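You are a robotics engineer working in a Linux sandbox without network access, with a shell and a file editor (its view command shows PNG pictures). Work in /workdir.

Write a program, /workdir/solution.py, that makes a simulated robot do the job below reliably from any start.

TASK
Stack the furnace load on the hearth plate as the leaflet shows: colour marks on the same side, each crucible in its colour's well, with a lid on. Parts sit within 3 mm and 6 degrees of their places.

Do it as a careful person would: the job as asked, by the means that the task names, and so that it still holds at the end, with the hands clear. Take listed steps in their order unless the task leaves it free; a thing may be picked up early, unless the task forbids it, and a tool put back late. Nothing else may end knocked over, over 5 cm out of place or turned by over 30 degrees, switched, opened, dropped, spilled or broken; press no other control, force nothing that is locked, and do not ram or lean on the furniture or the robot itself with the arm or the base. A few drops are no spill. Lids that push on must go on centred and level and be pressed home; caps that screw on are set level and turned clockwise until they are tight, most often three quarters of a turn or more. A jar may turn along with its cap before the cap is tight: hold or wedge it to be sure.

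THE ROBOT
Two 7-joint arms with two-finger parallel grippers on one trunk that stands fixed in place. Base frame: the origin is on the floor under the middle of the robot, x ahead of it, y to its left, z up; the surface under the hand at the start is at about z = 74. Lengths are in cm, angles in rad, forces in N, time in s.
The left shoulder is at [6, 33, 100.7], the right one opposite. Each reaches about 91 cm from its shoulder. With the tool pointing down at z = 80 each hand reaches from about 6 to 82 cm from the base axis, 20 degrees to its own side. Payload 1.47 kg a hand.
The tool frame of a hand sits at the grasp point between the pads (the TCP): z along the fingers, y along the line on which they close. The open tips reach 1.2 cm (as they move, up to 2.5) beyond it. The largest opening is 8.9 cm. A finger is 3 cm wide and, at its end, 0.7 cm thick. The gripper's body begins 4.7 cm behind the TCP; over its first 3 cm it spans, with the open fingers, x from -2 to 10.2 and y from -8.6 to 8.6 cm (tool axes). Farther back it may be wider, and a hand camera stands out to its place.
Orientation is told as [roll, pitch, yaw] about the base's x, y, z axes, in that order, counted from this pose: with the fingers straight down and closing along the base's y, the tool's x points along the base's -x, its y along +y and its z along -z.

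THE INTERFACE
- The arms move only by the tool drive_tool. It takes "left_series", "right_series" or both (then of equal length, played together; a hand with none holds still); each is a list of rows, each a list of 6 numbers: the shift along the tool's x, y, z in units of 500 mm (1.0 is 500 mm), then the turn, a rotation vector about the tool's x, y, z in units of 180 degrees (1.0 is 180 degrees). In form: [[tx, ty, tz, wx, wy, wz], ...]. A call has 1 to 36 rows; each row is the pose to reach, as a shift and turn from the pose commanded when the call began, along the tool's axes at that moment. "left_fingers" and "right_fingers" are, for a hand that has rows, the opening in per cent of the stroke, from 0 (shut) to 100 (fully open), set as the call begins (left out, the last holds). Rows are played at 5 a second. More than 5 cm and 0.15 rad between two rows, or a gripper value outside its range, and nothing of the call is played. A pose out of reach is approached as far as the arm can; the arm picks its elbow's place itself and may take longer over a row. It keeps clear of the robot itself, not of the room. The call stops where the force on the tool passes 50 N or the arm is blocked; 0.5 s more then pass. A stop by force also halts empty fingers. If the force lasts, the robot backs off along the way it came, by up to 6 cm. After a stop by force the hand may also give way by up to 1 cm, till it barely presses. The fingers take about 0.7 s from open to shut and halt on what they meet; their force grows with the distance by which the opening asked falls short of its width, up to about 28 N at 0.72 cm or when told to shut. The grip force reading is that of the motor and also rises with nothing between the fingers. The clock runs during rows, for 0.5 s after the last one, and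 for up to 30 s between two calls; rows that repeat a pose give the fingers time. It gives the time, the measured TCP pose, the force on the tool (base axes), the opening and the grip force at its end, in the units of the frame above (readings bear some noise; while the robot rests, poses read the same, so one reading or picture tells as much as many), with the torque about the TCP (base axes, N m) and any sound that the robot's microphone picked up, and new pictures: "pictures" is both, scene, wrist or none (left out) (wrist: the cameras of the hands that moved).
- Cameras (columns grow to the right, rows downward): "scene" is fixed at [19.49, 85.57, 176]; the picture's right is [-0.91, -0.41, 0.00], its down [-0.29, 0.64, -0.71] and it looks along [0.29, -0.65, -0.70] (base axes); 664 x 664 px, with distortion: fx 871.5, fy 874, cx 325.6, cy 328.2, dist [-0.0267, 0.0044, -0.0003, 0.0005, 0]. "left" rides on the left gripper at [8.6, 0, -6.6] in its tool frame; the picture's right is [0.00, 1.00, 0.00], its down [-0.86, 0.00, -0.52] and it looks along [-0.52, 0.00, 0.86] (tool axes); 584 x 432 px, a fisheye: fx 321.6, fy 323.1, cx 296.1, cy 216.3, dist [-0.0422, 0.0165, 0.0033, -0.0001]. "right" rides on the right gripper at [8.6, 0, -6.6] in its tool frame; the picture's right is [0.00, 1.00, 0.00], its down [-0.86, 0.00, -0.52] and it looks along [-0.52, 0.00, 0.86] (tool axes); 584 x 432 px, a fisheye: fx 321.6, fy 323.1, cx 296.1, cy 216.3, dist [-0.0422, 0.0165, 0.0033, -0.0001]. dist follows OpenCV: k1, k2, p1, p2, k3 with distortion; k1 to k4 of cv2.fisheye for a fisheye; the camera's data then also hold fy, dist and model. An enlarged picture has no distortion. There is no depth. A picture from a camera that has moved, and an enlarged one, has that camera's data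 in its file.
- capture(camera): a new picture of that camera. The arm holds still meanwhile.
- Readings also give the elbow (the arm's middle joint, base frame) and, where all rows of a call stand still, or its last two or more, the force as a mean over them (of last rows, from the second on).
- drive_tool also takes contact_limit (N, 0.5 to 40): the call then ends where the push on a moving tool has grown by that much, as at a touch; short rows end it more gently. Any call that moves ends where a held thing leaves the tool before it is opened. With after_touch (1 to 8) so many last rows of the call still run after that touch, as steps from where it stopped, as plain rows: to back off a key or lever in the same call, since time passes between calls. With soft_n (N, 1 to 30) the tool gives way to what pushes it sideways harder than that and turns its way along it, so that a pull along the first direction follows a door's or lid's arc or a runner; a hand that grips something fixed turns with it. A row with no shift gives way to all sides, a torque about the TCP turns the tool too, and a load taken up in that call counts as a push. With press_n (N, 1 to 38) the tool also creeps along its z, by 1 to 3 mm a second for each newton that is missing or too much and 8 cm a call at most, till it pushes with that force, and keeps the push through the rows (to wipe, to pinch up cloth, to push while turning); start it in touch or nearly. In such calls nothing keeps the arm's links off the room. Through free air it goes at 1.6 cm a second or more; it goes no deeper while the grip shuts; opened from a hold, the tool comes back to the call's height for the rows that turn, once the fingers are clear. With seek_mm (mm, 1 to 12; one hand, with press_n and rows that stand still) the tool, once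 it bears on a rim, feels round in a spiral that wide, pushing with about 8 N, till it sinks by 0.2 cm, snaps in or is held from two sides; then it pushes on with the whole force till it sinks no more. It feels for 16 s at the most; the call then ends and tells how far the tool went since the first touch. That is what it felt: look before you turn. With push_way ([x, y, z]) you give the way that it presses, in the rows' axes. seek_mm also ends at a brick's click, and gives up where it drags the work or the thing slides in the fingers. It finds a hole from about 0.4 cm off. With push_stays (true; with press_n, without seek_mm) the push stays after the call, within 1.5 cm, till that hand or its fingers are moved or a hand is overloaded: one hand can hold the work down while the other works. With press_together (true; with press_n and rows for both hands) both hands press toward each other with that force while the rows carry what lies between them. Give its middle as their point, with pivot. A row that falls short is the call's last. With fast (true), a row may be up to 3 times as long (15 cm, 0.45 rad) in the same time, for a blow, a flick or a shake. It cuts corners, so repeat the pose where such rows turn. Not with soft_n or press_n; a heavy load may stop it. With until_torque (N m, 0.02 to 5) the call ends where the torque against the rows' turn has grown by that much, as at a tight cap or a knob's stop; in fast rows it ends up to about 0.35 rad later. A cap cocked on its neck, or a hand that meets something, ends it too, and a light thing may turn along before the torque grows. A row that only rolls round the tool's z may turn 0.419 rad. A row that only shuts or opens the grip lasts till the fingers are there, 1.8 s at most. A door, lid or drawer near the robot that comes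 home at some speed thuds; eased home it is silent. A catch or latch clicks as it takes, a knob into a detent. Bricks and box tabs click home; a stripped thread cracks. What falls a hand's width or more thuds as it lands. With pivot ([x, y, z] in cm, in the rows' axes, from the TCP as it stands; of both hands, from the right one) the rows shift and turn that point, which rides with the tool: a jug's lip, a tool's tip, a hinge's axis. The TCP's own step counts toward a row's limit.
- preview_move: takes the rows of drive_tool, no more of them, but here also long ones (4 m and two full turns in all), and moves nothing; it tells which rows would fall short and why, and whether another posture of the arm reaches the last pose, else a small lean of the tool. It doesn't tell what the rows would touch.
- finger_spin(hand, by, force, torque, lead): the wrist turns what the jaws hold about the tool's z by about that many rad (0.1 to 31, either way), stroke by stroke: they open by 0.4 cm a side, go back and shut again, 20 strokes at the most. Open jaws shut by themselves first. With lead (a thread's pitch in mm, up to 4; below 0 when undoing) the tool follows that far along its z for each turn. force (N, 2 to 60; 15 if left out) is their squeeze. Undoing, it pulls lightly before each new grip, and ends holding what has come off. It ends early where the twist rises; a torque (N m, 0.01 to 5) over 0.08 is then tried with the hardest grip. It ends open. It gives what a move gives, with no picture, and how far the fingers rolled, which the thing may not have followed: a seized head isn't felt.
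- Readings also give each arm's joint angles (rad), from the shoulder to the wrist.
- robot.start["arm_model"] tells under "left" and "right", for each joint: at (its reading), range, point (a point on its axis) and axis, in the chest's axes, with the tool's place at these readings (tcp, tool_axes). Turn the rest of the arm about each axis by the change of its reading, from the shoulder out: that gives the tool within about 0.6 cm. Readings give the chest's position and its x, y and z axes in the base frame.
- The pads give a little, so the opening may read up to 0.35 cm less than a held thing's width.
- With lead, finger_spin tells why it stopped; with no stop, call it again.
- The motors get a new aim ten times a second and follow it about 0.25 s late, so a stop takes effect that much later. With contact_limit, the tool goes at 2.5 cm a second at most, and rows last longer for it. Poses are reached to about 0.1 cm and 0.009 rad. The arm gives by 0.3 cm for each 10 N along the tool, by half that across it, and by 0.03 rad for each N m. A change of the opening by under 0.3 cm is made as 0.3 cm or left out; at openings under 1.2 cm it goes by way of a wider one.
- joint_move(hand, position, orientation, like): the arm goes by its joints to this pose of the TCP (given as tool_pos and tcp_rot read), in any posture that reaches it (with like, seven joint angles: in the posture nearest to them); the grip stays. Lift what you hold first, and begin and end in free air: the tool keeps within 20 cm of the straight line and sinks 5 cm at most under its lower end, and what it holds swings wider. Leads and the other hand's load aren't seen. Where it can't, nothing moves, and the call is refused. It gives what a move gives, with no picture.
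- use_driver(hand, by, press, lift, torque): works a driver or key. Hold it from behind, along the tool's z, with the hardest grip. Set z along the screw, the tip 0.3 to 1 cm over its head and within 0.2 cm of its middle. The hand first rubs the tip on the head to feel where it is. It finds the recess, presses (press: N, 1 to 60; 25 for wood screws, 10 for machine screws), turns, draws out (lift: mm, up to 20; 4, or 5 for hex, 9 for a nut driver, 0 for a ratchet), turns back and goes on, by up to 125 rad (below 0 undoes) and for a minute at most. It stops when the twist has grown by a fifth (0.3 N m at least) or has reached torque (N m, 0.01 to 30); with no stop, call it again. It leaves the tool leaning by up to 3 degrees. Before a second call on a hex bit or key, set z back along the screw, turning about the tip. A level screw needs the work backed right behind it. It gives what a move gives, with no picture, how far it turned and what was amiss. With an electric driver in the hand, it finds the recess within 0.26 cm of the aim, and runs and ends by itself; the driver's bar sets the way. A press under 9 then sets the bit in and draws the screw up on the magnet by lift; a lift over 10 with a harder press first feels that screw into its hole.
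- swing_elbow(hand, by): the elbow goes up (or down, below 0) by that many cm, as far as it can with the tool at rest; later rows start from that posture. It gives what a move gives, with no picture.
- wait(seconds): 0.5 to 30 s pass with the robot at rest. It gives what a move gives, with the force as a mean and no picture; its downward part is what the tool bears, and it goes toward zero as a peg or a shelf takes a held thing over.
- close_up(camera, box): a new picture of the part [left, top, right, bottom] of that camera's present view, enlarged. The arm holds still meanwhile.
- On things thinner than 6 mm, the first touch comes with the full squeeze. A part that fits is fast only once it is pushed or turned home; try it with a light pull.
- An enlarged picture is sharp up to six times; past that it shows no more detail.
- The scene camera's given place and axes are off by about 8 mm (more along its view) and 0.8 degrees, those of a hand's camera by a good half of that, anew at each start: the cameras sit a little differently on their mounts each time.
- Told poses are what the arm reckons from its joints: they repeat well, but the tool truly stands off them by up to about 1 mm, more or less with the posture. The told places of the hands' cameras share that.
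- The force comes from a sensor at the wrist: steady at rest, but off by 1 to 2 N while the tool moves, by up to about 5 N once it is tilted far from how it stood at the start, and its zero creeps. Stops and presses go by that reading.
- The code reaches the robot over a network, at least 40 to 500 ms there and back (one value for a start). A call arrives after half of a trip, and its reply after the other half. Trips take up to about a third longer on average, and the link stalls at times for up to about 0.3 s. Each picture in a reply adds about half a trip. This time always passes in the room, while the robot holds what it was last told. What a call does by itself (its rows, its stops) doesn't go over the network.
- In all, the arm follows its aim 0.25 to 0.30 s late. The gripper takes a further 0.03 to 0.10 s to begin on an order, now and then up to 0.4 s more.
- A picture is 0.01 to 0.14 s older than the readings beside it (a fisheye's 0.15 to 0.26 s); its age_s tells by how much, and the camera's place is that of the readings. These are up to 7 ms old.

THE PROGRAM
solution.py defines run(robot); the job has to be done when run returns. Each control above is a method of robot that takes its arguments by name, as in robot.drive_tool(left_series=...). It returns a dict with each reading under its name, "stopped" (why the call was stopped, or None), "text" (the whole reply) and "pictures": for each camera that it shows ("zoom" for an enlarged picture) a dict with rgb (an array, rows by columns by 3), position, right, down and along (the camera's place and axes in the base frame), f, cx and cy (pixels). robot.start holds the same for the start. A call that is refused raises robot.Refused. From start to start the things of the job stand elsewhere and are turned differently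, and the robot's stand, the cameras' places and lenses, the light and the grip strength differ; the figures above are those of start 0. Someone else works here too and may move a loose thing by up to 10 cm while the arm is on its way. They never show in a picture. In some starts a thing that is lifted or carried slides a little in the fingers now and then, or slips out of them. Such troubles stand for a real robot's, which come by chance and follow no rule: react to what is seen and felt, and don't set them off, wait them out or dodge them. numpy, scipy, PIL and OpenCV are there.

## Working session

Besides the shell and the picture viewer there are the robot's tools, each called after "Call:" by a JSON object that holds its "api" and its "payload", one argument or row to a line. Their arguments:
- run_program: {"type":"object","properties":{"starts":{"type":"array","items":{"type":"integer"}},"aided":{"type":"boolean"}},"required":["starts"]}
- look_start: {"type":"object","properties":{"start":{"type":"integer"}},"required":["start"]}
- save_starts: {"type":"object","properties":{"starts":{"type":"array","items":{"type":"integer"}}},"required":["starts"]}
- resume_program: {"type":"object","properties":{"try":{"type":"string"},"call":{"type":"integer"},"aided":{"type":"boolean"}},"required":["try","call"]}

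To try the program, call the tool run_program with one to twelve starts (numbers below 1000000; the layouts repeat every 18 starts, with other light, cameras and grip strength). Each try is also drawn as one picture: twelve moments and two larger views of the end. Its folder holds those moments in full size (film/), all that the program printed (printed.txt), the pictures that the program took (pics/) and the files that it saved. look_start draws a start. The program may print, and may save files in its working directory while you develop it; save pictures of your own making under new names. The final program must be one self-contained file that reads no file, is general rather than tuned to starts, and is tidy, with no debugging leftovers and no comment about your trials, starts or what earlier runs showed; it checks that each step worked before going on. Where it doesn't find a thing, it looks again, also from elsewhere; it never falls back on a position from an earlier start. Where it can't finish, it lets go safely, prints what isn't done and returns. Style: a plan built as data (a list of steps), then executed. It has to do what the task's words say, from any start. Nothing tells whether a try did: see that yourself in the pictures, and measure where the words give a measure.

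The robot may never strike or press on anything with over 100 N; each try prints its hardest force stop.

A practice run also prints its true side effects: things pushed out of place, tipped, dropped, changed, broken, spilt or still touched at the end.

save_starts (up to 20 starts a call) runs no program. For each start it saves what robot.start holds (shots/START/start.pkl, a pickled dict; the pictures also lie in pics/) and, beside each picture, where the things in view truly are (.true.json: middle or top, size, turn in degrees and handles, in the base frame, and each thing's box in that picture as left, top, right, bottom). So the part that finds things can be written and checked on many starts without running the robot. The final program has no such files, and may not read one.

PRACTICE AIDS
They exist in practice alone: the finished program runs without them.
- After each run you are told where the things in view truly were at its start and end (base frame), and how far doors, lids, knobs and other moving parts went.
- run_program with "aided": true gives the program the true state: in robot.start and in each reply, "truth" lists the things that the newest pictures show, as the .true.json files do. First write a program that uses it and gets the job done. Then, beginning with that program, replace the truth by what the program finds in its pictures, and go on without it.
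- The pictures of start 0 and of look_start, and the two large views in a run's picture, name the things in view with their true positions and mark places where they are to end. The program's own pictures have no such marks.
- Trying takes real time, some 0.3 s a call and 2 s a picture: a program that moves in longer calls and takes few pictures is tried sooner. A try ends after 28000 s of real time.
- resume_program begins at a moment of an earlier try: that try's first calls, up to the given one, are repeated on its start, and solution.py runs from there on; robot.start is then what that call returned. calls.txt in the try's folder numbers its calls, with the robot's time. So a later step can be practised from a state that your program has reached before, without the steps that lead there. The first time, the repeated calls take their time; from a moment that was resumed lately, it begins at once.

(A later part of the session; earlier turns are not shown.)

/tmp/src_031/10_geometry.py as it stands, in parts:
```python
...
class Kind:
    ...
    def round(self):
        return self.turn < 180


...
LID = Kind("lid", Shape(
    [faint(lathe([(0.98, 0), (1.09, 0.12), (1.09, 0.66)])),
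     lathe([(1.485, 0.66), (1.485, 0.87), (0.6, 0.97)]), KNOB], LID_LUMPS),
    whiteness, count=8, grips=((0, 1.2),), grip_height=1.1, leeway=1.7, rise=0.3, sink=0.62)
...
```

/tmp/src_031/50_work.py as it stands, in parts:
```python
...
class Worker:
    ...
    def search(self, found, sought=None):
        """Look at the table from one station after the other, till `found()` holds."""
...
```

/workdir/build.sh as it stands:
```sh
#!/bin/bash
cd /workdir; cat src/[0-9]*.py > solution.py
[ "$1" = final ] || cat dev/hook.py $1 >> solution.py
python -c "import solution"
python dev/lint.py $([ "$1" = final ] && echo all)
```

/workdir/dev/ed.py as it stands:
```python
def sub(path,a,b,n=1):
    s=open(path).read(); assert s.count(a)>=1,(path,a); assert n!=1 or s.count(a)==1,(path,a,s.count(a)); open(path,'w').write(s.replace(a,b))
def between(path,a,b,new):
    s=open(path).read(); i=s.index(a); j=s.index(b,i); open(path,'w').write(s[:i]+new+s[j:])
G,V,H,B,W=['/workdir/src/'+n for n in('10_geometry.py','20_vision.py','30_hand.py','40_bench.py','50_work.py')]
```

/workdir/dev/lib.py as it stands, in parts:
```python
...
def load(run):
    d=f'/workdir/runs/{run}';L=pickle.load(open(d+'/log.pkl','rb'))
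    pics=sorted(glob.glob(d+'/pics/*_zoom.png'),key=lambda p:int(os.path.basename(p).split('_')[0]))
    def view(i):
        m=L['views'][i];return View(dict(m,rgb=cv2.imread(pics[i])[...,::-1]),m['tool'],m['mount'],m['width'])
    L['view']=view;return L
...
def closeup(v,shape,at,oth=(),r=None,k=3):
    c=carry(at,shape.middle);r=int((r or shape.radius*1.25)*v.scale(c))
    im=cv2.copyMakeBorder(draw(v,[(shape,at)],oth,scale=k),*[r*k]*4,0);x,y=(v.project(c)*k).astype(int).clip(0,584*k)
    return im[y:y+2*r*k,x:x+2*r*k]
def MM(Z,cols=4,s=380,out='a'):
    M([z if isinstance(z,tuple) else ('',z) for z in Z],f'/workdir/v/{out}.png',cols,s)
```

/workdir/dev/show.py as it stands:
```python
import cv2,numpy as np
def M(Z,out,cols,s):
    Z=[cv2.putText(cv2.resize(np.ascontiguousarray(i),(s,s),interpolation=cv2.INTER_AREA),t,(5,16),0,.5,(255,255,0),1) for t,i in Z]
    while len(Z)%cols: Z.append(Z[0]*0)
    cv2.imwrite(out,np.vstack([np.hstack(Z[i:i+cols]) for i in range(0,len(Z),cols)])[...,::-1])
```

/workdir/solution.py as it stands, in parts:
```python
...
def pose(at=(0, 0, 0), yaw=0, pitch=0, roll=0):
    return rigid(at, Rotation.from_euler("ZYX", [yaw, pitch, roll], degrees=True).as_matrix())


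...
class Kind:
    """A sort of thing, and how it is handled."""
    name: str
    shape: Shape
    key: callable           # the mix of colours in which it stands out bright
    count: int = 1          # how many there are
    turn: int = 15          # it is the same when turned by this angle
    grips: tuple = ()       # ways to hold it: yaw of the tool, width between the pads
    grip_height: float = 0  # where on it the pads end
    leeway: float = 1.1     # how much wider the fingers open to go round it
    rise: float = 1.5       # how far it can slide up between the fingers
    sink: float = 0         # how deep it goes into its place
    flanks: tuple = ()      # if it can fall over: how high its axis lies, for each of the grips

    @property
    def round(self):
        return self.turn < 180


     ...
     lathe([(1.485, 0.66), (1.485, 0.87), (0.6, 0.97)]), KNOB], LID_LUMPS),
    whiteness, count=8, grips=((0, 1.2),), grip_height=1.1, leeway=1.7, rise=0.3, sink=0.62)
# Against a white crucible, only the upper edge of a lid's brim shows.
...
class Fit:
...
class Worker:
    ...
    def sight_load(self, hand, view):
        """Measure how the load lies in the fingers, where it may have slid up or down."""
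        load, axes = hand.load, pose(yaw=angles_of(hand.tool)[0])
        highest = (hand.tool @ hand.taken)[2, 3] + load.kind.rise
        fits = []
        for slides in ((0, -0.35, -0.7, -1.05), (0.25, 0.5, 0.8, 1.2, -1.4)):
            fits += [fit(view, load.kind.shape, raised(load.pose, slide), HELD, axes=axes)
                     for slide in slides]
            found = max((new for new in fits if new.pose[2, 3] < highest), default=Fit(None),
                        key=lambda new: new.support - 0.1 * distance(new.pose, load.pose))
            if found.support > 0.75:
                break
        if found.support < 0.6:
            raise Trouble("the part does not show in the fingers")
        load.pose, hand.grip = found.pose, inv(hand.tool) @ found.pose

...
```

View /workdir/v/a.png

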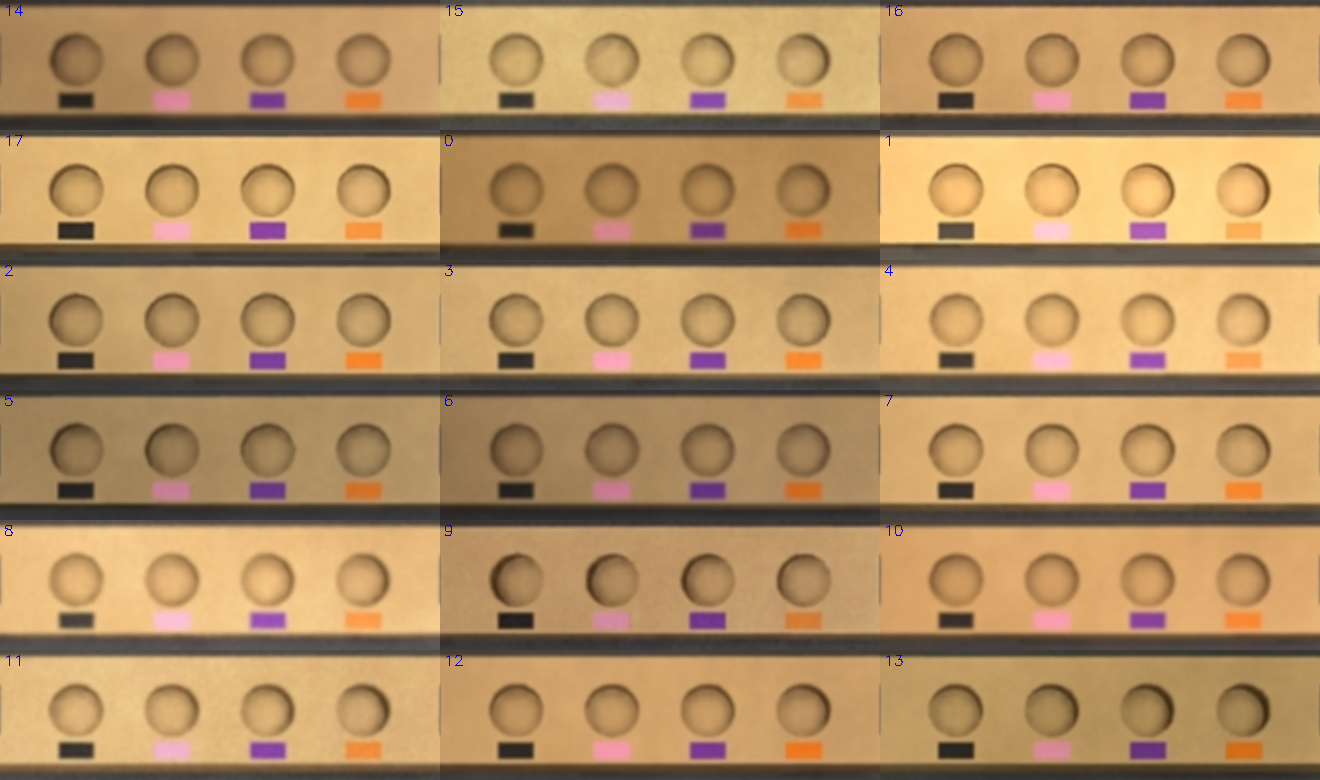

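```bash
cd /workdir; cat > dev/marg.py <<'E'
import sys,re,glob
from collections import defaultdict
import numpy as np
pat=sys.argv[1:]
D=defaultdict(list)
for d in sorted(sum([glob.glob(f'runs/{p}_*') for p in pat],[])):
    step='';last=None
    for l in open(d+'/out.txt'):
        if 'STEP' in l: step=l.split('STEP')[1].strip()
        k=step.split()[-1] if step and not step.startswith('lid') else 'lid'
        if m:=re.search(r'v(\d+) grip.* s([\d.]+) rival ([\d.]+)',l):
            D['grip',k].append((float(m[2]),d[5:],m[1])); D['margin',k].append((round(float(m[2])-float(m[3]),2),d[5:],m[1]))
        if m:=re.search(r'v(\d+) sight_base (\w+).* s([\d.]+) sh([\d.]+)',l):
            if float(m[4])>=.12: D['base',m[2]].append((float(m[3]),d[5:],m[1]))
        if m:=re.search(r'SHORT.*\[(.*)\]',l):
            v=np.array(m[1].split(),float); D['short',k].append((-v[2],d[5:],step)); D['side',k].append((-round(np.hypot(*v[:2]),2),d[5:],step))
        if m:=re.search(r'SITS (.*) (True|False|None) \[(.*)\|(.*)\] s([\d.]+) sh([\d.]+)',l):
            v=np.array(m[3].split(),float);a=np.array(m[4].split(),float);kk='lid' if m[1].startswith('lid') else m[1].split()[-1]
            D['sits s',kk].append((float(m[5]),d[5:],m[1]));D['sits xy',kk].append((-round(np.hypot(*v[:2]),2),d[5:],m[1]));D['sits z',kk].append((-abs(v[2]),d[5:],m[1]));D['sits tilt',kk].append((-round(np.hypot(*a[1:]),1),d[5:],m[1]))
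        if 'refresh gone' in l and not 'gone new' in l and step: print(d[5:],step,l.strip()[:150])
for k in sorted(D): print(k,len(D[k]),'med',np.median([x[0] for x in D[k]]).round(2),[(float(a),b[9:],c) for a,b,c in sorted(D[k])[:3]])
E
python3 dev/marg.py 031 032 | cut -c1-200
```

```text
031_start126 blue crucible 344.7   v44 refresh gone lid(64.5,-24.3,t0) new lid(64.8,-24.7,t0)
031_start128 green crucible 261.2   v34 refresh gone lid(54.0,35.0,t11) new
031_start128 black crucible 528.5   v76 refresh gone lid(54.0,35.1,t13) new
031_start131 first prop 123.9   v14 refresh gone ring(64.6,46.5,t0) new
031_start131 firing ring 188.0   v24 refresh gone lid(58.2,-27.0,t0) new lid(59.0,-26.9,t0)
031_start132 first prop 124.8   v14 refresh gone ring(65.1,42.1,t0) new ring(64.7,42.0,t0)
032_start133 first prop 119.7   v14 refresh gone ring(70.1,37.0,t0) new ring(69.9,37.0,t0)
032_start135 lid of the red crucible 369.9   v49 refresh gone lid(53.9,10.3,t5) new lid(53.9,10.1,t0)
032_start139 first prop 120.7   v14 refresh gone ring(70.1,27.0,t0) new ring(69.9,27.0,t0)
032_start143 green crucible 397.2   v42 refresh gone pink(70.0,35.7,t0) new
('base', 'crucible') 384 med 0.93 [(0.83, '122', '104'), (0.83, '132', '98'), (0.84, '131', '102')]
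('base', 'plate') 359 med 0.92 [(0.58, '136', '32'), (0.59, '125', '37'), (0.61, '100', '46')]
('base', 'shelf') 192 med 0.87 [(0.55, '129', '97'), (0.56, '138', '102'), (0.57, '122', '95')]
('grip', 'crucible') 384 med 0.98 [(0.8, '134', '42'), (0.83, '122', '99'), (0.84, '122', '39')]
('grip', 'lid') 384 med 0.97 [(0.73, '125', '103'), (0.75, '142', '51'), (0.76, '140', '118')]
('grip', 'prop') 96 med 0.97 [(0.88, '129', '21'), (0.9, '122', '24'), (0.91, '134', '17')]
('grip', 'ring') 48 med 0.92 [(0.72, '100', '27'), (0.79, '122', '29'), (0.81, '126', '26')]
('grip', 'shelf') 48 med 0.85 [(0.76, '137', '78'), (0.8, '123', '76'), (0.8, '142', '74')]
('margin', 'crucible') 384 med 0.53 [(0.31, '131', '40'), (0.35, '123', '44'), (0.35, '135', '47')]
('margin', 'lid') 384 med 0.25 [(-0.27, '125', '103'), (-0.25, '142', '51'), (-0.07, '138', '112')]
('margin', 'prop') 96 med 0.16 [(0.0, '123', '17'), (0.04, '140', '16'), (0.06, '129', '16')]
('margin', 'ring') 48 med 0.48 [(0.16, '132', '27'), (0.23, '136', '27'), (0.29, '131', '31')]
('margin', 'shelf') 48 med 0.44 [(0.12, '123', '76'), (0.18, '139', '73'), (0.21, '130', '73')]
('short', 'crucible') 192 med -0.02 [(-0.1, '124', 'pink crucible'), (-0.1, '133', 'pink crucible'), (-0.1, '140', 'pink crucible')]
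('short', 'lid') 192 med 0.07 [(-0.14, '127', 'lid of the red crucible'), (-0.12, '100', 'lid of the orange crucible'), (-0.07, '139', 'lid of the orange crucible')]
('short', 'prop') 48 med -0.12 [(-0.18, '127', 'second prop'), (-0.17, '139', 'first prop'), (-0.16, '123', 'first prop')]
('short', 'ring') 24 med -0.01 [(-0.09, '137', 'firing ring'), (-0.06, '127', 'firing ring'), (-0.06, '128', 'firing ring')]
('short', 'shelf') 24 med 0.03 [(-0.15, '100', 'shelf'), (-0.09, '129', 'shelf'), (-0.08, '136', 'shelf')]
('side', 'crucible') 192 med -0.04 [(-0.18, '124', 'purple crucible'), (-0.14, '132', 'yellow crucible'), (-0.13, '130', 'red crucible')]
('side', 'lid') 192 med -0.05 [(-0.11, '124', 'lid of the red crucible'), (-0.11, '138', 'lid of the purple crucible'), (-0.09, '100', 'lid of the blue crucible')]
('side', 'prop') 48 med -0.04 [(-0.15, '135', 'second prop'), (-0.1, '139', 'second prop'), (-0.09, '134', 'second prop')]
('side', 'ring') 24 med -0.07 [(-0.17, '135', 'firing ring'), (-0.14, '123', 'firing ring'), (-0.13, '142', 'firing ring')]
('side', 'shelf') 24 med -0.04 [(-0.09, '135', 'shelf'), (-0.09, '144', 'shelf'), (-0.06, '100', 'shelf')]
('sits s', 'crucible') 192 med 0.96 [(0.86, '122', 'black crucible'), (0.86, '132', 'black crucible'), (0.86, '144', 'yellow crucible')]
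('sits s', 'lid') 388 med 0.99 [(0.79, '142', 'lid of the purple crucible'), (0.81, '128', 'lid of the red crucible'), (0.81, '137', 'lid of the black crucible')]
('sits s', 'prop') 100 med 0.97 [(0.87, '134', 'first prop'), (0.9, '134', 'first prop'), (0.9, '144', 'second prop')]
('sits s', 'ring') 50 med 0.95 [(0.82, '127', 'firing ring'), (0.82, '130', 'firing ring'), (0.83, '132', 'firing ring')]
('sits s', 'shelf') 24 med 0.92 [(0.81, '131', 'shelf'), (0.85, '134', 'shelf'), (0.88, '123', 'shelf')]
('sits tilt', 'crucible') 192 med -0.1 [(-0.7, '132', 'black crucible'), (-0.5, '125', 'black crucible'), (-0.4, '122', 'purple crucible')]
('sits tilt', 'lid') 388 med -1.1 [(-3.9, '133', 'lid of the black crucible'), (-3.7, '125', 'lid of the pink crucible'), (-3.4, '122', 'lid of the green crucible')]
('sits tilt', 'prop') 100 med -0.3 [(-1.7, '100', 'first prop'), (-1.1, '130', 'second prop'), (-1.0, '122', 'second prop')]
('sits tilt', 'ring') 50 med -0.5 [(-4.2, '141', 'firing ring'), (-1.6, '137', 'firing ring'), (-1.2, '143', 'firing ring')]
('sits tilt', 'shelf') 24 med -0.35 [(-1.2, '125', 'shelf'), (-1.0, '133', 'shelf'), (-0.9, '131', 'shelf')]
('sits xy', 'crucible') 192 med -0.07 [(-0.17, '137', 'black crucible'), (-0.15, '124', 'purple crucible'), (-0.14, '128', 'pink crucible')]
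('sits xy', 'lid') 388 med -0.08 [(-0.31, '128', 'lid of the red crucible'), (-0.28, '130', 'lid of the red crucible'), (-0.26, '128', 'lid of the green crucible')]
('sits xy', 'prop') 100 med -0.07 [(-0.21, '100', 'first prop'), (-0.18, '142', 'second prop'), (-0.16, '141', 'second prop')]
('sits xy', 'ring') 50 med -0.09 [(-0.18, '135', 'firing ring'), (-0.16, '123', 'firing ring'), (-0.15, '142', 'firing ring')]
('sits xy', 'shelf') 24 med -0.04 [(-0.09, '144', 'shelf'), (-0.08, '100', 'shelf'), (-0.07, '129', 'shelf')]
('sits z', 'crucible') 192 med -0.05 [(-0.17, '124', 'pink crucible'), (-0.15, '124', 'purple crucible'), (-0.15, '128', 'pink crucible')]
('sits z', 'lid') 388 med -0.02 [(-0.25, '137', 'lid of the purple crucible'), (-0.18, '137', 'lid of the orange crucible'), (-0.16, '123', 'lid of the red crucible')]
('sits z', 'prop') 100 med -0.09 [(-0.23, '125', 'second prop'), (-0.16, '128', 'second prop'), (-0.15, '138', 'second prop')]
('sits z', 'ring') 50 med -0.02 [(-0.14, '127', 'firing ring'), (-0.12, '141', 'firing ring'), (-0.07, '128', 'firing ring')]
('sits z', 'shelf') 24 med -0.04 [(-0.16, '143', 'shelf'), (-0.11, '129', 'shelf'), (-0.1, '136', 'shelf')]
```

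```bash
cd /workdir; grep -B9 -A9 "v103 grip" runs/031_start125/out.txt | cut -c1-170;  grep -B9 -A9 "v51 grip" runs/032_start142/out.txt | cut -c1-170; cat > dev/t77.py <<'E'
import sys; sys.path.insert(0,'dev')
from lib import *
Z=[]
for run,n in (('031_start125',103),('032_start142',51),('032_start138',112),('032_start140',118)):
    L=load(run);v=L['view'](n)
    F=[f for f in L['fits'] if f['view']==n and f['who'][0]=='sight_load']
    for f in F: print(run,(inv(v.tool)@f['start'])[:3,3],(inv(v.tool)@f['pose'])[:3,3],round(f['support'],2),round(f['share'],2))
    Z+=[closeup(v,LID.shape,F[0]['pose'],r=3.2),closeup(v,LID.shape,max(F,key=lambda f:f['support'])['pose'],r=3.2)]
MM(Z,4,400)
E
python3 dev/t77.py
```

```text
 777.5   c341 left {'left_fingers': 22.02247191011236} [61.87, 9.03, 89.22] w 1.97 F [0.4, -0.5, 0.2]  
 779.0   SITS lid of the black crucible True [0.07 -0.09 0.01|-30.0 -0.9 0.2] s0.91 sh1.00
 779.0 == STEP lid of the pink crucible
 779.0   grasp left True [58.95 33.69 74.46|-1.7 -16.3 0.9] tool [ -2. -16.   1.] w 1.2 cost 2.3
 791.3   c346 left {'contact_limit': 4} [57.95, 33.65, 78.54] w 2.86 F [0.4, -0.1, 0.1]  
 791.3     v102 measure lid [58.60 33.72 74.50|-1.9 0.0 0.0] d [ 0.14  0.04 -0.06] tool [-0.46 -0.05  4.07] s0.75 sh0.92
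 791.3     v102 measure lid [58.49 33.73 74.27|-2.0 -0.0 0.0] d [0.23 0.03 0.11] tool [-0.63 -0.05  4.26] s0.65 sh0.94
 793.5   c348 left {'contact_limit': 4} [58.07, 33.7, 77.8] w 2.89 F [0.3, -0.2, 0.0]  
 795.3   c349 left {'left_fingers': 0.0} [58.07, 33.69, 77.82] w 1.16 F [0.2, -0.4, 0.3]  
 800.8     v103 grip [-0.03 0.01 3.56|-0.2 -0.0 0.1] d [-0.01  0.01 -0.06] s0.73 rival 1.00 
 800.8     v103 sight_base crucible [62.37 4.32 82.67|-53.1 0.0 -0.0] d [-0.02  0.01  0.01] tool [-0.01  0.02  9.97] s0.99 sh0.78
 803.5   c353 left {'contact_limit': 4} [62.43, 4.3, 90.83] w 1.16 F [0.4, -0.8, 0.3]  
 803.5     v104 grip [-0.04 0.00 3.56|-0.2 0.1 0.1] d [-0.    0.01 -0.  ] s0.97 rival 0.67 
 803.5     v104 sight_base crucible [62.38 4.32 82.70|-53.0 0.0 -0.0] d [0.02 0.   0.03] tool [-0.06  0.04  8.13] s0.90 sh0.59
 807.9   c356 left {'contact_limit': 4} [62.47, 4.25, 89.24] w 1.16 F [0.4, -0.4, 0.6] TOUCH 
 807.9   SHORT lid of the pink crucible [ 0.06 -0.03  0.  ]
 809.6   c357 left {'left_fingers': 22.02247191011236} [62.48, 4.25, 89.24] w 1.97 F [0.1, -0.5, 0.1]  
 811.0   SITS lid of the pink crucible True [0.01 0.06 -0.06|-15.0 -0.1 -1.0] s0.98 sh1.00
 811.0 == STEP lid of the purple crucible
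 339.5   c169 right {'right_fingers': 38.65168539325843} [56.87, -11.85, 79.77] w 3.44 F [-0.1, 0.4, -0.7]  
 340.7   SITS blue crucible True [-0.04 0.03 0.06|149.7 0.0 0.3] s0.94 sh0.85
 340.7 == STEP lid of the red crucible
 340.7   grasp left True [53.98 16.29 74.41|0.3 -12.1 1.8] tool [  0. -12.   2.] w 1.2 cost 1.1
 357.3   c177 left {'contact_limit': 4} [53.16, 16.2, 78.53] w 2.88 F [-0.1, 0.0, 0.1]  
 357.3     v50 measure lid [53.80 16.25 74.49|0.7 0.0 -0.0] d [ 0.13 -0.   -0.08] tool [-0.47 -0.05  4.06] s0.81 sh0.94
 357.3     v50 measure lid [53.70 16.25 74.31|0.7 -0.0 -0.0] d [0.24 0.   0.13] tool [-0.61 -0.05  4.21] s0.72 sh0.96
 358.8   c179 left {'contact_limit': 4} [53.26, 16.21, 77.92] w 2.88 F [0.0, 0.0, -0.1]  
 360.2   c180 left {'left_fingers': 0.0} [53.27, 16.21, 77.94] w 1.2 F [0.1, 0.1, 0.3]  
 364.6     v51 grip [-0.08 -0.03 3.61|-0.2 -0.4 0.2] d [ 0.02  0.02 -0.01] s0.75 rival 1.00 
 364.6     v51 sight_base crucible [56.55 2.56 75.60|-74.0 -0.0 0.0] d [-0.05  0.05 -0.02] tool [-0.19  0.02 12.62] s0.93 sh0.85
 367.6   c184 left {'contact_limit': 4} [56.55, 2.54, 83.78] w 1.2 F [-0.1, 0.1, -0.3]  
 367.6     v52 grip [-0.10 -0.03 3.64|-0.2 -0.3 0.2] d [-0.01  0.03 -0.03] s0.87 rival 0.82 
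 367.6     v52 sight_base crucible [56.63 2.64 75.62|-73.9 0.0 -0.0] d [0.08 0.08 0.02] tool [-0.07 -0.16  8.16] s0.96 sh0.58
 371.0   c187 left {'contact_limit': 4} [56.68, 2.53, 82.27] w 1.2 F [0.0, 0.0, 0.6] TOUCH 
 371.0   SHORT lid of the red crucible [ 0.02 -0.03  0.03]
 372.4   c188 left {'left_fingers': 22.47191011235955} [56.68, 2.53, 82.27] w 2.03 F [-0.1, 0.1, -0.1]  
 373.5   SITS lid of the red crucible True [0.00 -0.04 0.01|14.8 -0.3 -0.2] s0.97 sh1.00
 373.5 == STEP lid of the green crucible
031_start125 [-0.017 -0.002  3.503] [-0.017  0.006  3.547] 0.72 0.43
031_start125 [-0.017 -0.002  3.853] [-0.028  0.006  3.56 ] 0.73 0.43
031_start125 [-0.018 -0.002  4.203] [-0.006  0.007  4.427] 0.66 0.57
031_start125 [-0.019 -0.002  4.553] [-0.027  0.024  4.501] 0.55 0.57
031_start125 [-0.016 -0.002  3.253] [-0.009  0.007  3.539] 0.72 0.43
031_start125 [-0.016 -0.002  3.003] [-0.008  0.002  3.136] 1.0 0.36
031_start125 [-0.015 -0.002  2.703] [-0.019  0.012  2.681] 0.88 0.35
031_start125 [-0.014 -0.002  2.303] [-0.016  0.003  2.155] 0.82 0.35
031_start125 [-0.019 -0.002  4.903] [-0.028 -0.004  4.738] 0.62 0.59
032_start142 [-0.065 -0.004  3.6  ] [-0.075 -0.029  3.609] 0.75 0.41
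032_start142 [-0.067 -0.006  3.95 ] [-0.087 -0.027  3.623] 0.74 0.4
032_start142 [-0.068 -0.007  4.3  ] [-0.063 -0.006  4.569] 0.45 0.55
032_start142 [-0.069 -0.009  4.65 ] [-0.066 -0.012  4.728] 0.58 0.54
032_start142 [-0.064 -0.003  3.35 ] [-0.067 -0.028  3.6  ] 0.74 0.41
032_start142 [-0.063 -0.002  3.1  ] [-0.058 -0.005  3.206] 1.0 0.36
032_start142 [-0.062 -0.001  2.8  ] [-0.066 -0.024  2.711] 0.89 0.36
032_start142 [-0.06  0.    2.4 ] [-0.06  -0.011  2.461] 0.88 0.36
032_start142 [-0.071 -0.01   5.   ] [-0.063  0.001  5.108] 0.66 0.62
032_start138 [-0.852 -0.004  3.738] [-0.855 -0.012  3.735] 0.81 0.36
032_start138 [-0.914 -0.004  4.082] [-0.874 -0.011  3.756] 0.74 0.36
032_start138 [-0.976 -0.004  4.427] [-0.989 -0.006  4.527] 0.74 0.43
032_start138 [-1.038 -0.004  4.771] [-1.058 -0.002  4.884] 0.88 0.5
032_start140 [0.052 0.003 3.571] [0.048 0.004 3.569] 0.76 0.45
032_start140 [0.053 0.004 3.921] [0.038 0.005 3.584] 0.76 0.45
032_start140 [0.053 0.004 4.271] [0.063 0.009 4.576] 0.63 0.58
032_start140 [0.054 0.005 4.621] [0.046 0.002 4.618] 0.68 0.56
```

View /workdir/v/a.png

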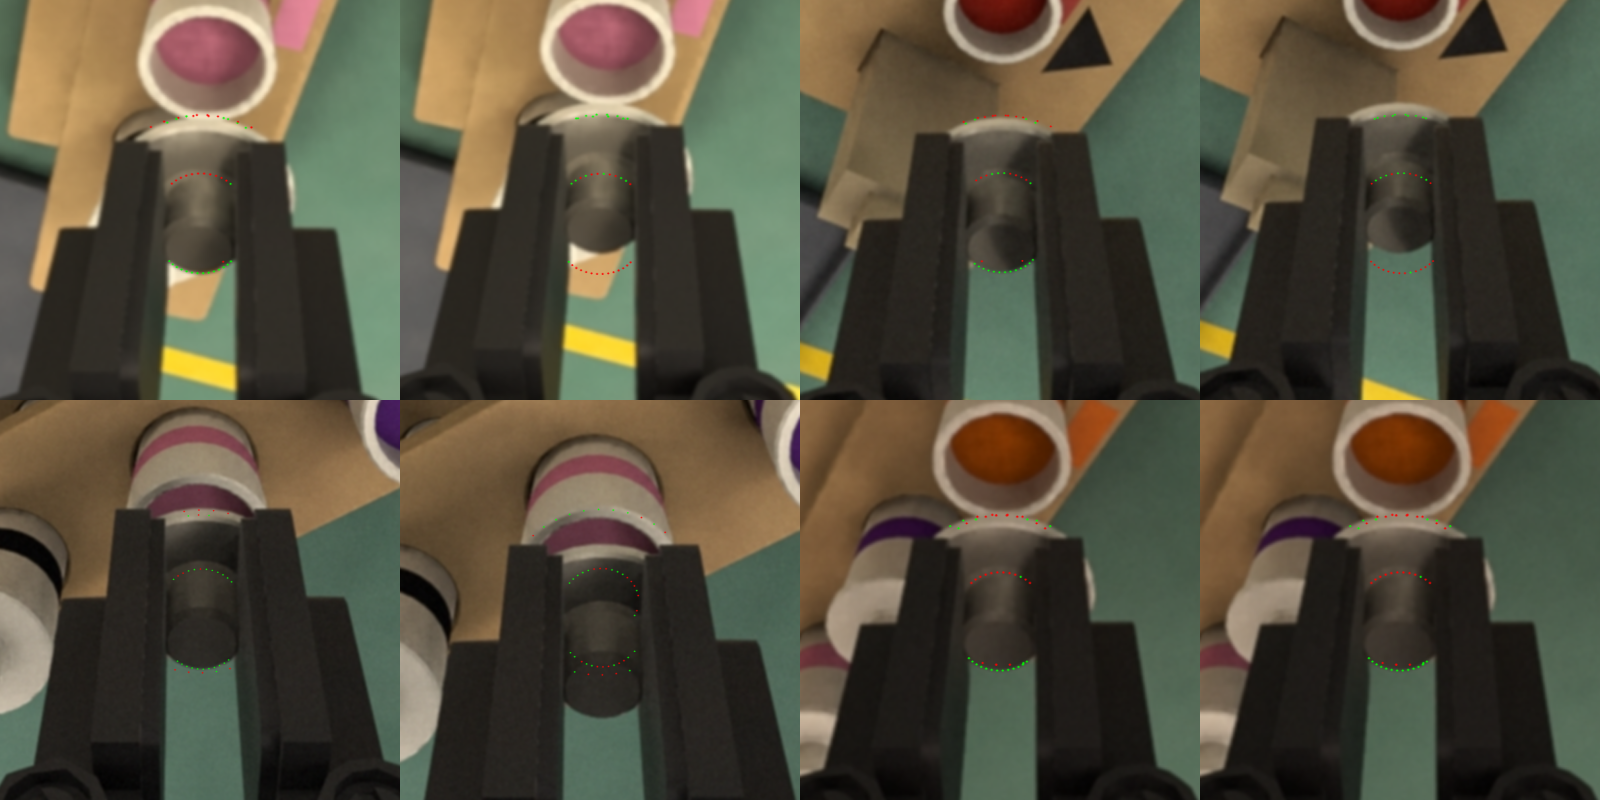

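```bash
cd /workdir; for f in runs/03[0-2]*/out.txt; do grep -B1 SHORT $f | grep -v '^--' | paste - - | grep -v TOUCH | sed "s|^|$f |" | cut -c1-240; done | head -30; cat runs/03[0-2]*/out.txt | grep -c SHORT; grep -h SLID runs/0[23]*/out.txt | cut -c1-130 | tail -40
```

```text
runs/030_start100/out.txt  521.1   c221 left {'contact_limit': 4} [59.9, 0.47, 82.3] w 1.16 F [-0.6, 0.1, 3.5]  	 521.1   SHORT lid of the yellow crucible [-0.03 -0.07 -0.06]
runs/030_start102/out.txt  273.3   c94 left {'press_n': 6, 'soft_n': 1} [60.11, -1.78, 78.87] w 1.91 F [-1.5, 0.8, 6.3]  	 273.3   SHORT firing ring [-0.06  0.03  0.05]
runs/030_start102/out.txt  799.5   c325 right {'press_n': 6, 'soft_n': 1} [64.13, -8.87, 86.86] w 2.73 F [0.0, 0.1, 5.5]  	 799.5   SHORT orange crucible [ 0.02  0.04 -0.1 ]
runs/030_start102/out.txt  838.7   c342 left {'contact_limit': 4} [63.65, 5.48, 89.28] w 1.17 F [0.8, 1.1, 3.1]  	 838.7   SHORT lid of the black crucible [-0.01 -0.   -0.07]
runs/030_start102/out.txt  874.3   c358 left {'contact_limit': 4} [63.98, 0.56, 89.42] w 1.17 F [0.6, 1.2, 3.9]  	 874.3   SHORT lid of the pink crucible [ 0.08 -0.06 -0.07]
runs/030_start102/out.txt  915.5   c375 right {'contact_limit': 4} [64.02, -4.2, 89.16] w 1.21 F [-0.6, -0.7, 2.9]  	 915.5   SHORT lid of the purple crucible [ 0.    0.03 -0.05]
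runs/030_start102/out.txt  951.2   c391 right {'contact_limit': 4} [64.45, -8.74, 89.38] w 1.21 F [-0.7, -0.3, 2.8]  	 951.2   SHORT lid of the orange crucible [ 0.03  0.05 -0.12]
runs/030_start112/out.txt  217.3   c65 left {'press_n': 6, 'soft_n': 1} [58.93, 7.11, 82.54] w 1.61 F [0.9, 0.1, 4.8]  	 217.3   SHORT first prop [ 0.1  -0.01  0.07]
runs/030_start112/out.txt  306.8   c103 left {'press_n': 6, 'soft_n': 1} [55.59, -4.5, 78.8] w 1.95 F [-1.3, -0.1, 6.3]  	 306.8   SHORT firing ring [-0.11  0.04  0.  ]
runs/030_start112/out.txt  504.5   c192 left {'contact_limit': 4} [59.02, 2.78, 82.02] w 1.15 F [-0.6, -0.1, 3.2]  	 504.5   SHORT lid of the red crucible [ 0.02 -0.06 -0.07]
runs/030_start112/out.txt  584.1   c226 right {'contact_limit': 4} [59.36, -6.65, 82.19] w 1.15 F [-0.9, -0.1, 2.7]  	 584.1   SHORT lid of the yellow crucible [ 0.02  0.03 -0.1 ]
runs/030_start112/out.txt  619.5   c242 right {'contact_limit': 4} [59.59, -11.38, 82.13] w 1.21 F [-0.8, -0.4, 2.9]  	 619.5   SHORT lid of the blue crucible [ 0.05  0.03 -0.08]
runs/030_start112/out.txt  857.1   c351 left {'contact_limit': 4} [59.13, 2.8, 89.54] w 1.15 F [-0.1, 0.2, 2.7]  	 857.1   SHORT lid of the black crucible [-0.02  0.01 -0.07]
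runs/030_start113/out.txt  247.6   c93 left {'press_n': 6, 'soft_n': 1} [53.92, 6.72, 78.94] w 1.92 F [-0.7, -1.0, 5.7]  	 247.6   SHORT firing ring [-0.02  0.02  0.07]
runs/030_start113/out.txt  434.3   c183 left {'contact_limit': 4} [57.9, 13.71, 82.23] w 1.2 F [-1.1, -0.4, 1.8]  	 434.3   SHORT lid of the red crucible [ 0.02  0.01 -0.14]
runs/030_start113/out.txt  471.4   c200 right {'contact_limit': 4} [57.59, 8.85, 82.24] w 1.17 F [-1.1, -0.1, 2.6]  	 471.4   SHORT lid of the green crucible [ 0.03  0.04 -0.1 ]
runs/030_start113/out.txt  536.8   c232 right {'contact_limit': 4} [56.97, -0.62, 82.27] w 1.17 F [-1.4, -0.2, 2.8]  	 536.8   SHORT lid of the blue crucible [ 0.06  0.03 -0.07]
runs/030_start113/out.txt  760.0   c342 left {'contact_limit': 4} [57.9, 13.65, 89.28] w 1.2 F [-1.1, -0.2, 2.3]  	 760.0   SHORT lid of the black crucible [ 0.   -0.01 -0.08]
runs/030_start113/out.txt  826.8   c375 right {'contact_limit': 4} [57.39, 4.14, 89.36] w 1.2 F [-0.9, 0.4, 3.2]  	 826.8   SHORT lid of the purple crucible [ 0.02  0.05 -0.11]
runs/030_start113/out.txt  863.0   c392 left {'contact_limit': 4} [57.12, -0.7, 89.32] w 1.2 F [-1.4, -0.8, 2.6]  	 863.0   SHORT lid of the orange crucible [ 0.01 -0.03 -0.09]
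runs/030_start114/out.txt  231.2   c92 left {'press_n': 6, 'soft_n': 1} [54.34, 0.29, 78.74] w 2.0 F [1.1, -0.6, 4.2]  	 231.2   SHORT firing ring [-0.07 -0.01  0.01]
runs/030_start114/out.txt  694.9   c340 left {'contact_limit': 4} [57.08, 7.77, 89.21] w 1.16 F [-0.5, 1.1, 2.9]  	 694.9   SHORT lid of the black crucible [ 0.   -0.03 -0.08]
runs/030_start114/out.txt  758.6   c373 right {'contact_limit': 4} [58.31, -1.69, 89.28] w 1.2 F [-0.7, 0.0, 3.3]  	 758.6   SHORT lid of the purple crucible [ 0.03  0.01 -0.14]
runs/030_start114/out.txt  787.1   c390 right {'contact_limit': 4} [58.79, -6.39, 89.3] w 1.2 F [-0.3, 0.2, 2.1]  	 787.1   SHORT lid of the orange crucible [ 0.01  0.03 -0.11]
runs/030_start115/out.txt  243.2   c94 left {'press_n': 6, 'soft_n': 1} [57.64, -4.78, 78.91] w 2.01 F [0.0, 0.5, 5.8]  	 243.2   SHORT firing ring [-0.1   0.03  0.02]
runs/030_start115/out.txt  417.3   c184 left {'contact_limit': 4} [60.8, 2.43, 82.22] w 1.22 F [-0.7, 0.3, 3.1]  	 417.3   SHORT lid of the red crucible [-0.01 -0.01 -0.06]
runs/030_start115/out.txt  452.4   c201 right {'contact_limit': 4} [61.27, -2.14, 82.35] w 1.22 F [-1.2, 0.5, 2.7]  	 452.4   SHORT lid of the green crucible [ 0.03  0.03 -0.05]
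runs/030_start115/out.txt  482.5   c217 right {'contact_limit': 4} [61.58, -6.92, 82.27] w 1.22 F [-0.9, -0.1, 2.5]  	 482.5   SHORT lid of the yellow crucible [ 0.04  0.01 -0.09]
runs/030_start115/out.txt  723.4   c342 left {'contact_limit': 4} [60.85, 2.5, 89.3] w 1.22 F [0.5, 1.2, 2.6]  	 723.4   SHORT lid of the black crucible [ 0.04  0.02 -0.06]
runs/030_start115/out.txt  752.4   c358 left {'contact_limit': 4} [61.28, -2.32, 89.31] w 1.18 F [-0.3, 0.5, 2.5]  	 752.4   SHORT lid of the pink crucible [ 0.04  0.01 -0.09]
712
 833.2     v108 grip [-1.30 -0.00 4.04|-15.8 -19.6 5.4] d [-0.    0.01 -0.24] s0.84 rival 0.58 SLID
 390.3     v43 grip [-0.03 -0.02 4.41|0.2 0.1 -0.1] d [ 0.01 -0.02 -0.23] s0.95 rival 0.35 SLID
 815.6     v95 grip [0.02 -0.01 4.75|15.2 0.4 0.1] d [-0.    0.02 -0.53] s0.98 rival 0.54 SLID
 390.3     v35 grip [0.12 -0.03 7.15|89.7 -0.0 0.2] d [ 0.03  0.03 -0.2 ] s0.98 rival 0.82 SLID
 191.6     v20 grip [-0.89 -0.04 7.49|-90.2 0.1 10.5] d [-0.07  0.04 -0.42] s0.98 rival 0.88 SLID
 567.6     v56 grip [-0.03 0.00 5.17|135.2 0.1 -0.1] d [-0.02 -0.05 -0.99] s0.90 rival 0.41 SLID
 818.5     v115 grip [-1.31 0.02 4.21|-15.8 -19.3 5.3] d [-0.01 -0.02 -0.42] s0.83 rival 0.75 SLID
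 765.1     v105 grip [-0.91 -0.03 3.89|15.4 -9.5 -2.6] d [-0.01  0.03 -0.21] s1.00 rival 0.90 SLID
 669.4     v88 grip [-0.07 -0.07 4.47|-0.0 -0.3 0.7] d [-0.07  0.02 -0.25] s0.99 rival 0.37 SLID
 704.9     v93 grip [-0.03 -0.03 3.84|0.1 0.6 0.1] d [-0.04 -0.01  0.32] s0.99 rival 0.44 SLID
 760.8     v114 grip [0.04 -0.00 2.22|-0.1 -0.0 -0.0] d [-0.01  0.01  1.39] s0.91 rival 0.75 SLID
 764.2     v115 grip [0.04 -0.01 2.62|-0.1 -0.1 -0.0] d [ 0.01  0.01 -0.4 ] s0.88 rival 0.93 SLID
 789.9     v116 grip [0.05 -0.00 3.35|-0.1 0.1 -0.0] d [-0.01 -0.01 -0.73] s0.95 rival 0.89 SLID
 515.9     v75 grip [0.07 -0.03 2.26|-0.1 -21.4 -0.0] d [ 0.01  0.09 -0.43] s0.90 rival 0.00 SLID
 647.1     v95 grip [-0.09 -0.04 4.67|-0.0 -1.1 0.6] d [-0.06 -0.02 -0.47] s0.81 rival 0.34 SLID
 713.5     v84 grip [0.01 -0.03 3.92|0.1 -0.2 -0.0] d [ 0.   -0.01  0.3 ] s1.00 rival 0.61 SLID
 210.0     v19 grip [-0.04 0.01 7.19|-90.1 -0.1 0.8] d [-0.03  0.01 -0.34] s0.97 rival 0.89 SLID
 850.3     v100 grip [0.00 0.01 3.91|-14.9 0.1 -0.0] d [-0.   -0.01 -0.27] s0.94 rival 0.79 SLID
 813.3     v103 grip [0.04 -0.01 3.98|-0.1 -0.1 0.2] d [ 0.    0.02 -0.35] s0.87 rival 0.82 SLID
 153.4     v16 grip [-0.06 0.04 7.17|-89.4 -0.2 0.2] d [-0.04 -0.04 -0.26] s0.98 rival 0.85 SLID
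 269.4     v31 grip [0.01 0.03 3.94|30.3 0.2 -0.2] d [-0.03 -0.    0.25] s0.95 rival 0.49 SLID
 580.7     v78 grip [0.10 0.03 4.53|-15.1 -0.1 -0.2] d [-0.03 -0.02 -0.46] s0.98 rival 0.44 SLID
 591.5     v74 grip [-0.07 -0.01 2.46|179.9 23.5 -0.0] d [ 0.   -0.01 -0.64] s0.82 rival 0.50 SLID
 204.8     v22 grip [-0.01 -0.01 7.22|-90.0 0.0 0.2] d [-0.04  0.   -0.36] s0.97 rival 0.79 SLID
 158.2     v17 grip [0.03 -0.00 7.10|-90.3 0.1 -0.7] d [ 0.07  0.01 -0.24] s0.97 rival 0.97 SLID
 563.7     v75 grip [0.01 -0.01 2.10|179.9 10.9 -0.1] d [-0.02  0.02 -0.53] s0.88 rival 0.00 SLID
 698.5     v95 grip [0.03 -0.02 4.44|-0.1 0.3 0.1] d [-0.01  0.03 -0.3 ] s0.89 rival 0.33 SLID
 720.0     v103 grip [-0.03 -0.01 4.07|-15.0 -0.5 -0.0] d [ 0.01  0.01 -0.36] s0.97 rival 0.70 SLID
 173.5     v21 grip [-0.06 -0.04 7.20|-90.4 -0.0 0.7] d [-0.04  0.04 -0.27] s0.99 rival 0.85 SLID
 293.9     v35 grip [0.11 -0.01 3.81|0.1 0.7 0.0] d [ 0.02 -0.03  0.35] s0.97 rival 0.53 SLID
 630.3     v87 grip [-0.03 -0.01 3.89|15.1 0.0 -0.1] d [0.   0.02 0.27] s0.90 rival 0.43 SLID
 154.8     v16 grip [-0.06 -0.00 7.11|180.0 0.8 0.0] d [-0.    0.04 -0.28] s0.98 rival 0.89 SLID
 134.3     v16 grip [-0.03 0.03 7.28|-89.7 -0.2 0.3] d [ 0.   -0.03 -0.42] s1.00 rival 0.84 SLID
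 270.6     v36 grip [-0.28 0.02 4.21|0.3 -9.6 -0.2] d [-0.02 -0.01  0.23] s0.98 rival 0.40 SLID
 357.6     v50 grip [0.08 -0.03 4.88|15.1 2.3 1.1] d [ 0.    0.13 -0.7 ] s0.84 rival 0.37 SLID
 556.8     v82 grip [0.04 0.01 3.87|-14.9 0.1 -0.0] d [ 0.02 -0.02  0.3 ] s0.93 rival 0.50 SLID
 141.8     v16 grip [-0.05 -0.00 7.69|-90.1 0.1 0.3] d [-0.01  0.   -0.83] s0.98 rival 0.94 SLID
 178.6     v21 grip [-0.04 -0.00 7.13|-90.1 0.1 0.4] d [-0.04  0.01 -0.24] s0.95 rival 0.77 SLID
 701.8     v98 grip [-0.03 -0.01 3.85|15.0 -0.0 0.0] d [-0.01 -0.    0.35] s0.95 rival 0.36 SLID
 304.5     v29 grip [-0.04 0.00 7.52|90.0 0.2 -0.5] d [-0.06 -0.01 -0.58] s0.98 rival 0.89 SLID
```

```bash
cd /workdir; python3 - <<'E'
import sys; sys.path.insert(0,'dev')
from ed import *
sub(G,'''    rise: float = 1.5       # how far it can slide up between the fingers
''','''    play: tuple = (-3, 1.5)     # how far it can slide down and up between the fingers
''')
sub(G,'''grips=((0, 1.2),), grip_height=1.1, leeway=1.7, rise=0.3, sink=0.62)''','''grips=((0, 1.2),), grip_height=1.1, leeway=1.7, play=(-0.75, 0.3),
    sink=0.62)''')
sub(W,'''        highest = (hand.tool @ hand.taken)[2, 3] + load.kind.rise
''','''        low, high = (hand.tool @ hand.taken)[2, 3] + np.array(load.kind.play)
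''')
sub(W,'''if new.pose[2, 3] < highest), default=Fit(None),''','''if low < new.pose[2, 3] < high), default=Fit(None),''')
between(G,'    name: str\n    shape: Shape','\n    @property\n    def round','''    name: str
    shape: Shape
    key: callable               # the mix of colours in which it stands out bright
    count: int = 1              # how many there are
    turn: int = 15              # it is the same when turned by this angle
    grips: tuple = ()           # ways to hold it: yaw of the tool, width between the pads
    grip_height: float = 0      # where on it the pads end
    leeway: float = 1.1         # how much wider the fingers open to go round it
    play: tuple = (-3, 1.5)     # how far it can slide down and up between the fingers
    sink: float = 0             # how deep it goes into its place
    flanks: tuple = ()          # if it can fall over: how high its axis lies, for each grip
''')
E
./build.sh; grep -n "def sight_load" -A17 solution.py; rm -rf /tmp/src_033; cp -r src /tmp/src_033
```

```text
1415:    def sight_load(self, hand, view):
1416-        """Measure how the load lies in the fingers, where it may have slid up or down."""
1417-        load, axes = hand.load, pose(yaw=angles_of(hand.tool)[0])
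1418-        low, high = (hand.tool @ hand.taken)[2, 3] + np.array(load.kind.play)
1419-        fits = []
1420-        for slides in ((0, -0.35, -0.7, -1.05), (0.25, 0.5, 0.8, 1.2, -1.4)):
1421-            fits += [fit(view, load.kind.shape, raised(load.pose, slide), HELD, axes=axes)
1422-                     for slide in slides]
1423-            found = max((new for new in fits if low < new.pose[2, 3] < high), default=Fit(None),
1424-                        key=lambda new: new.support - 0.1 * distance(new.pose, load.pose))
1425-            if found.support > 0.75:
1426-                break
1427-        if found.support < 0.6:
1428-            raise Trouble("the part does not show in the fingers")
1429-        load.pose, hand.grip = found.pose, inv(hand.tool) @ found.pose
1430-
1431-    def sight_base(self, hand, view, place):
1432-        base = self.bench.built[place.base]
```

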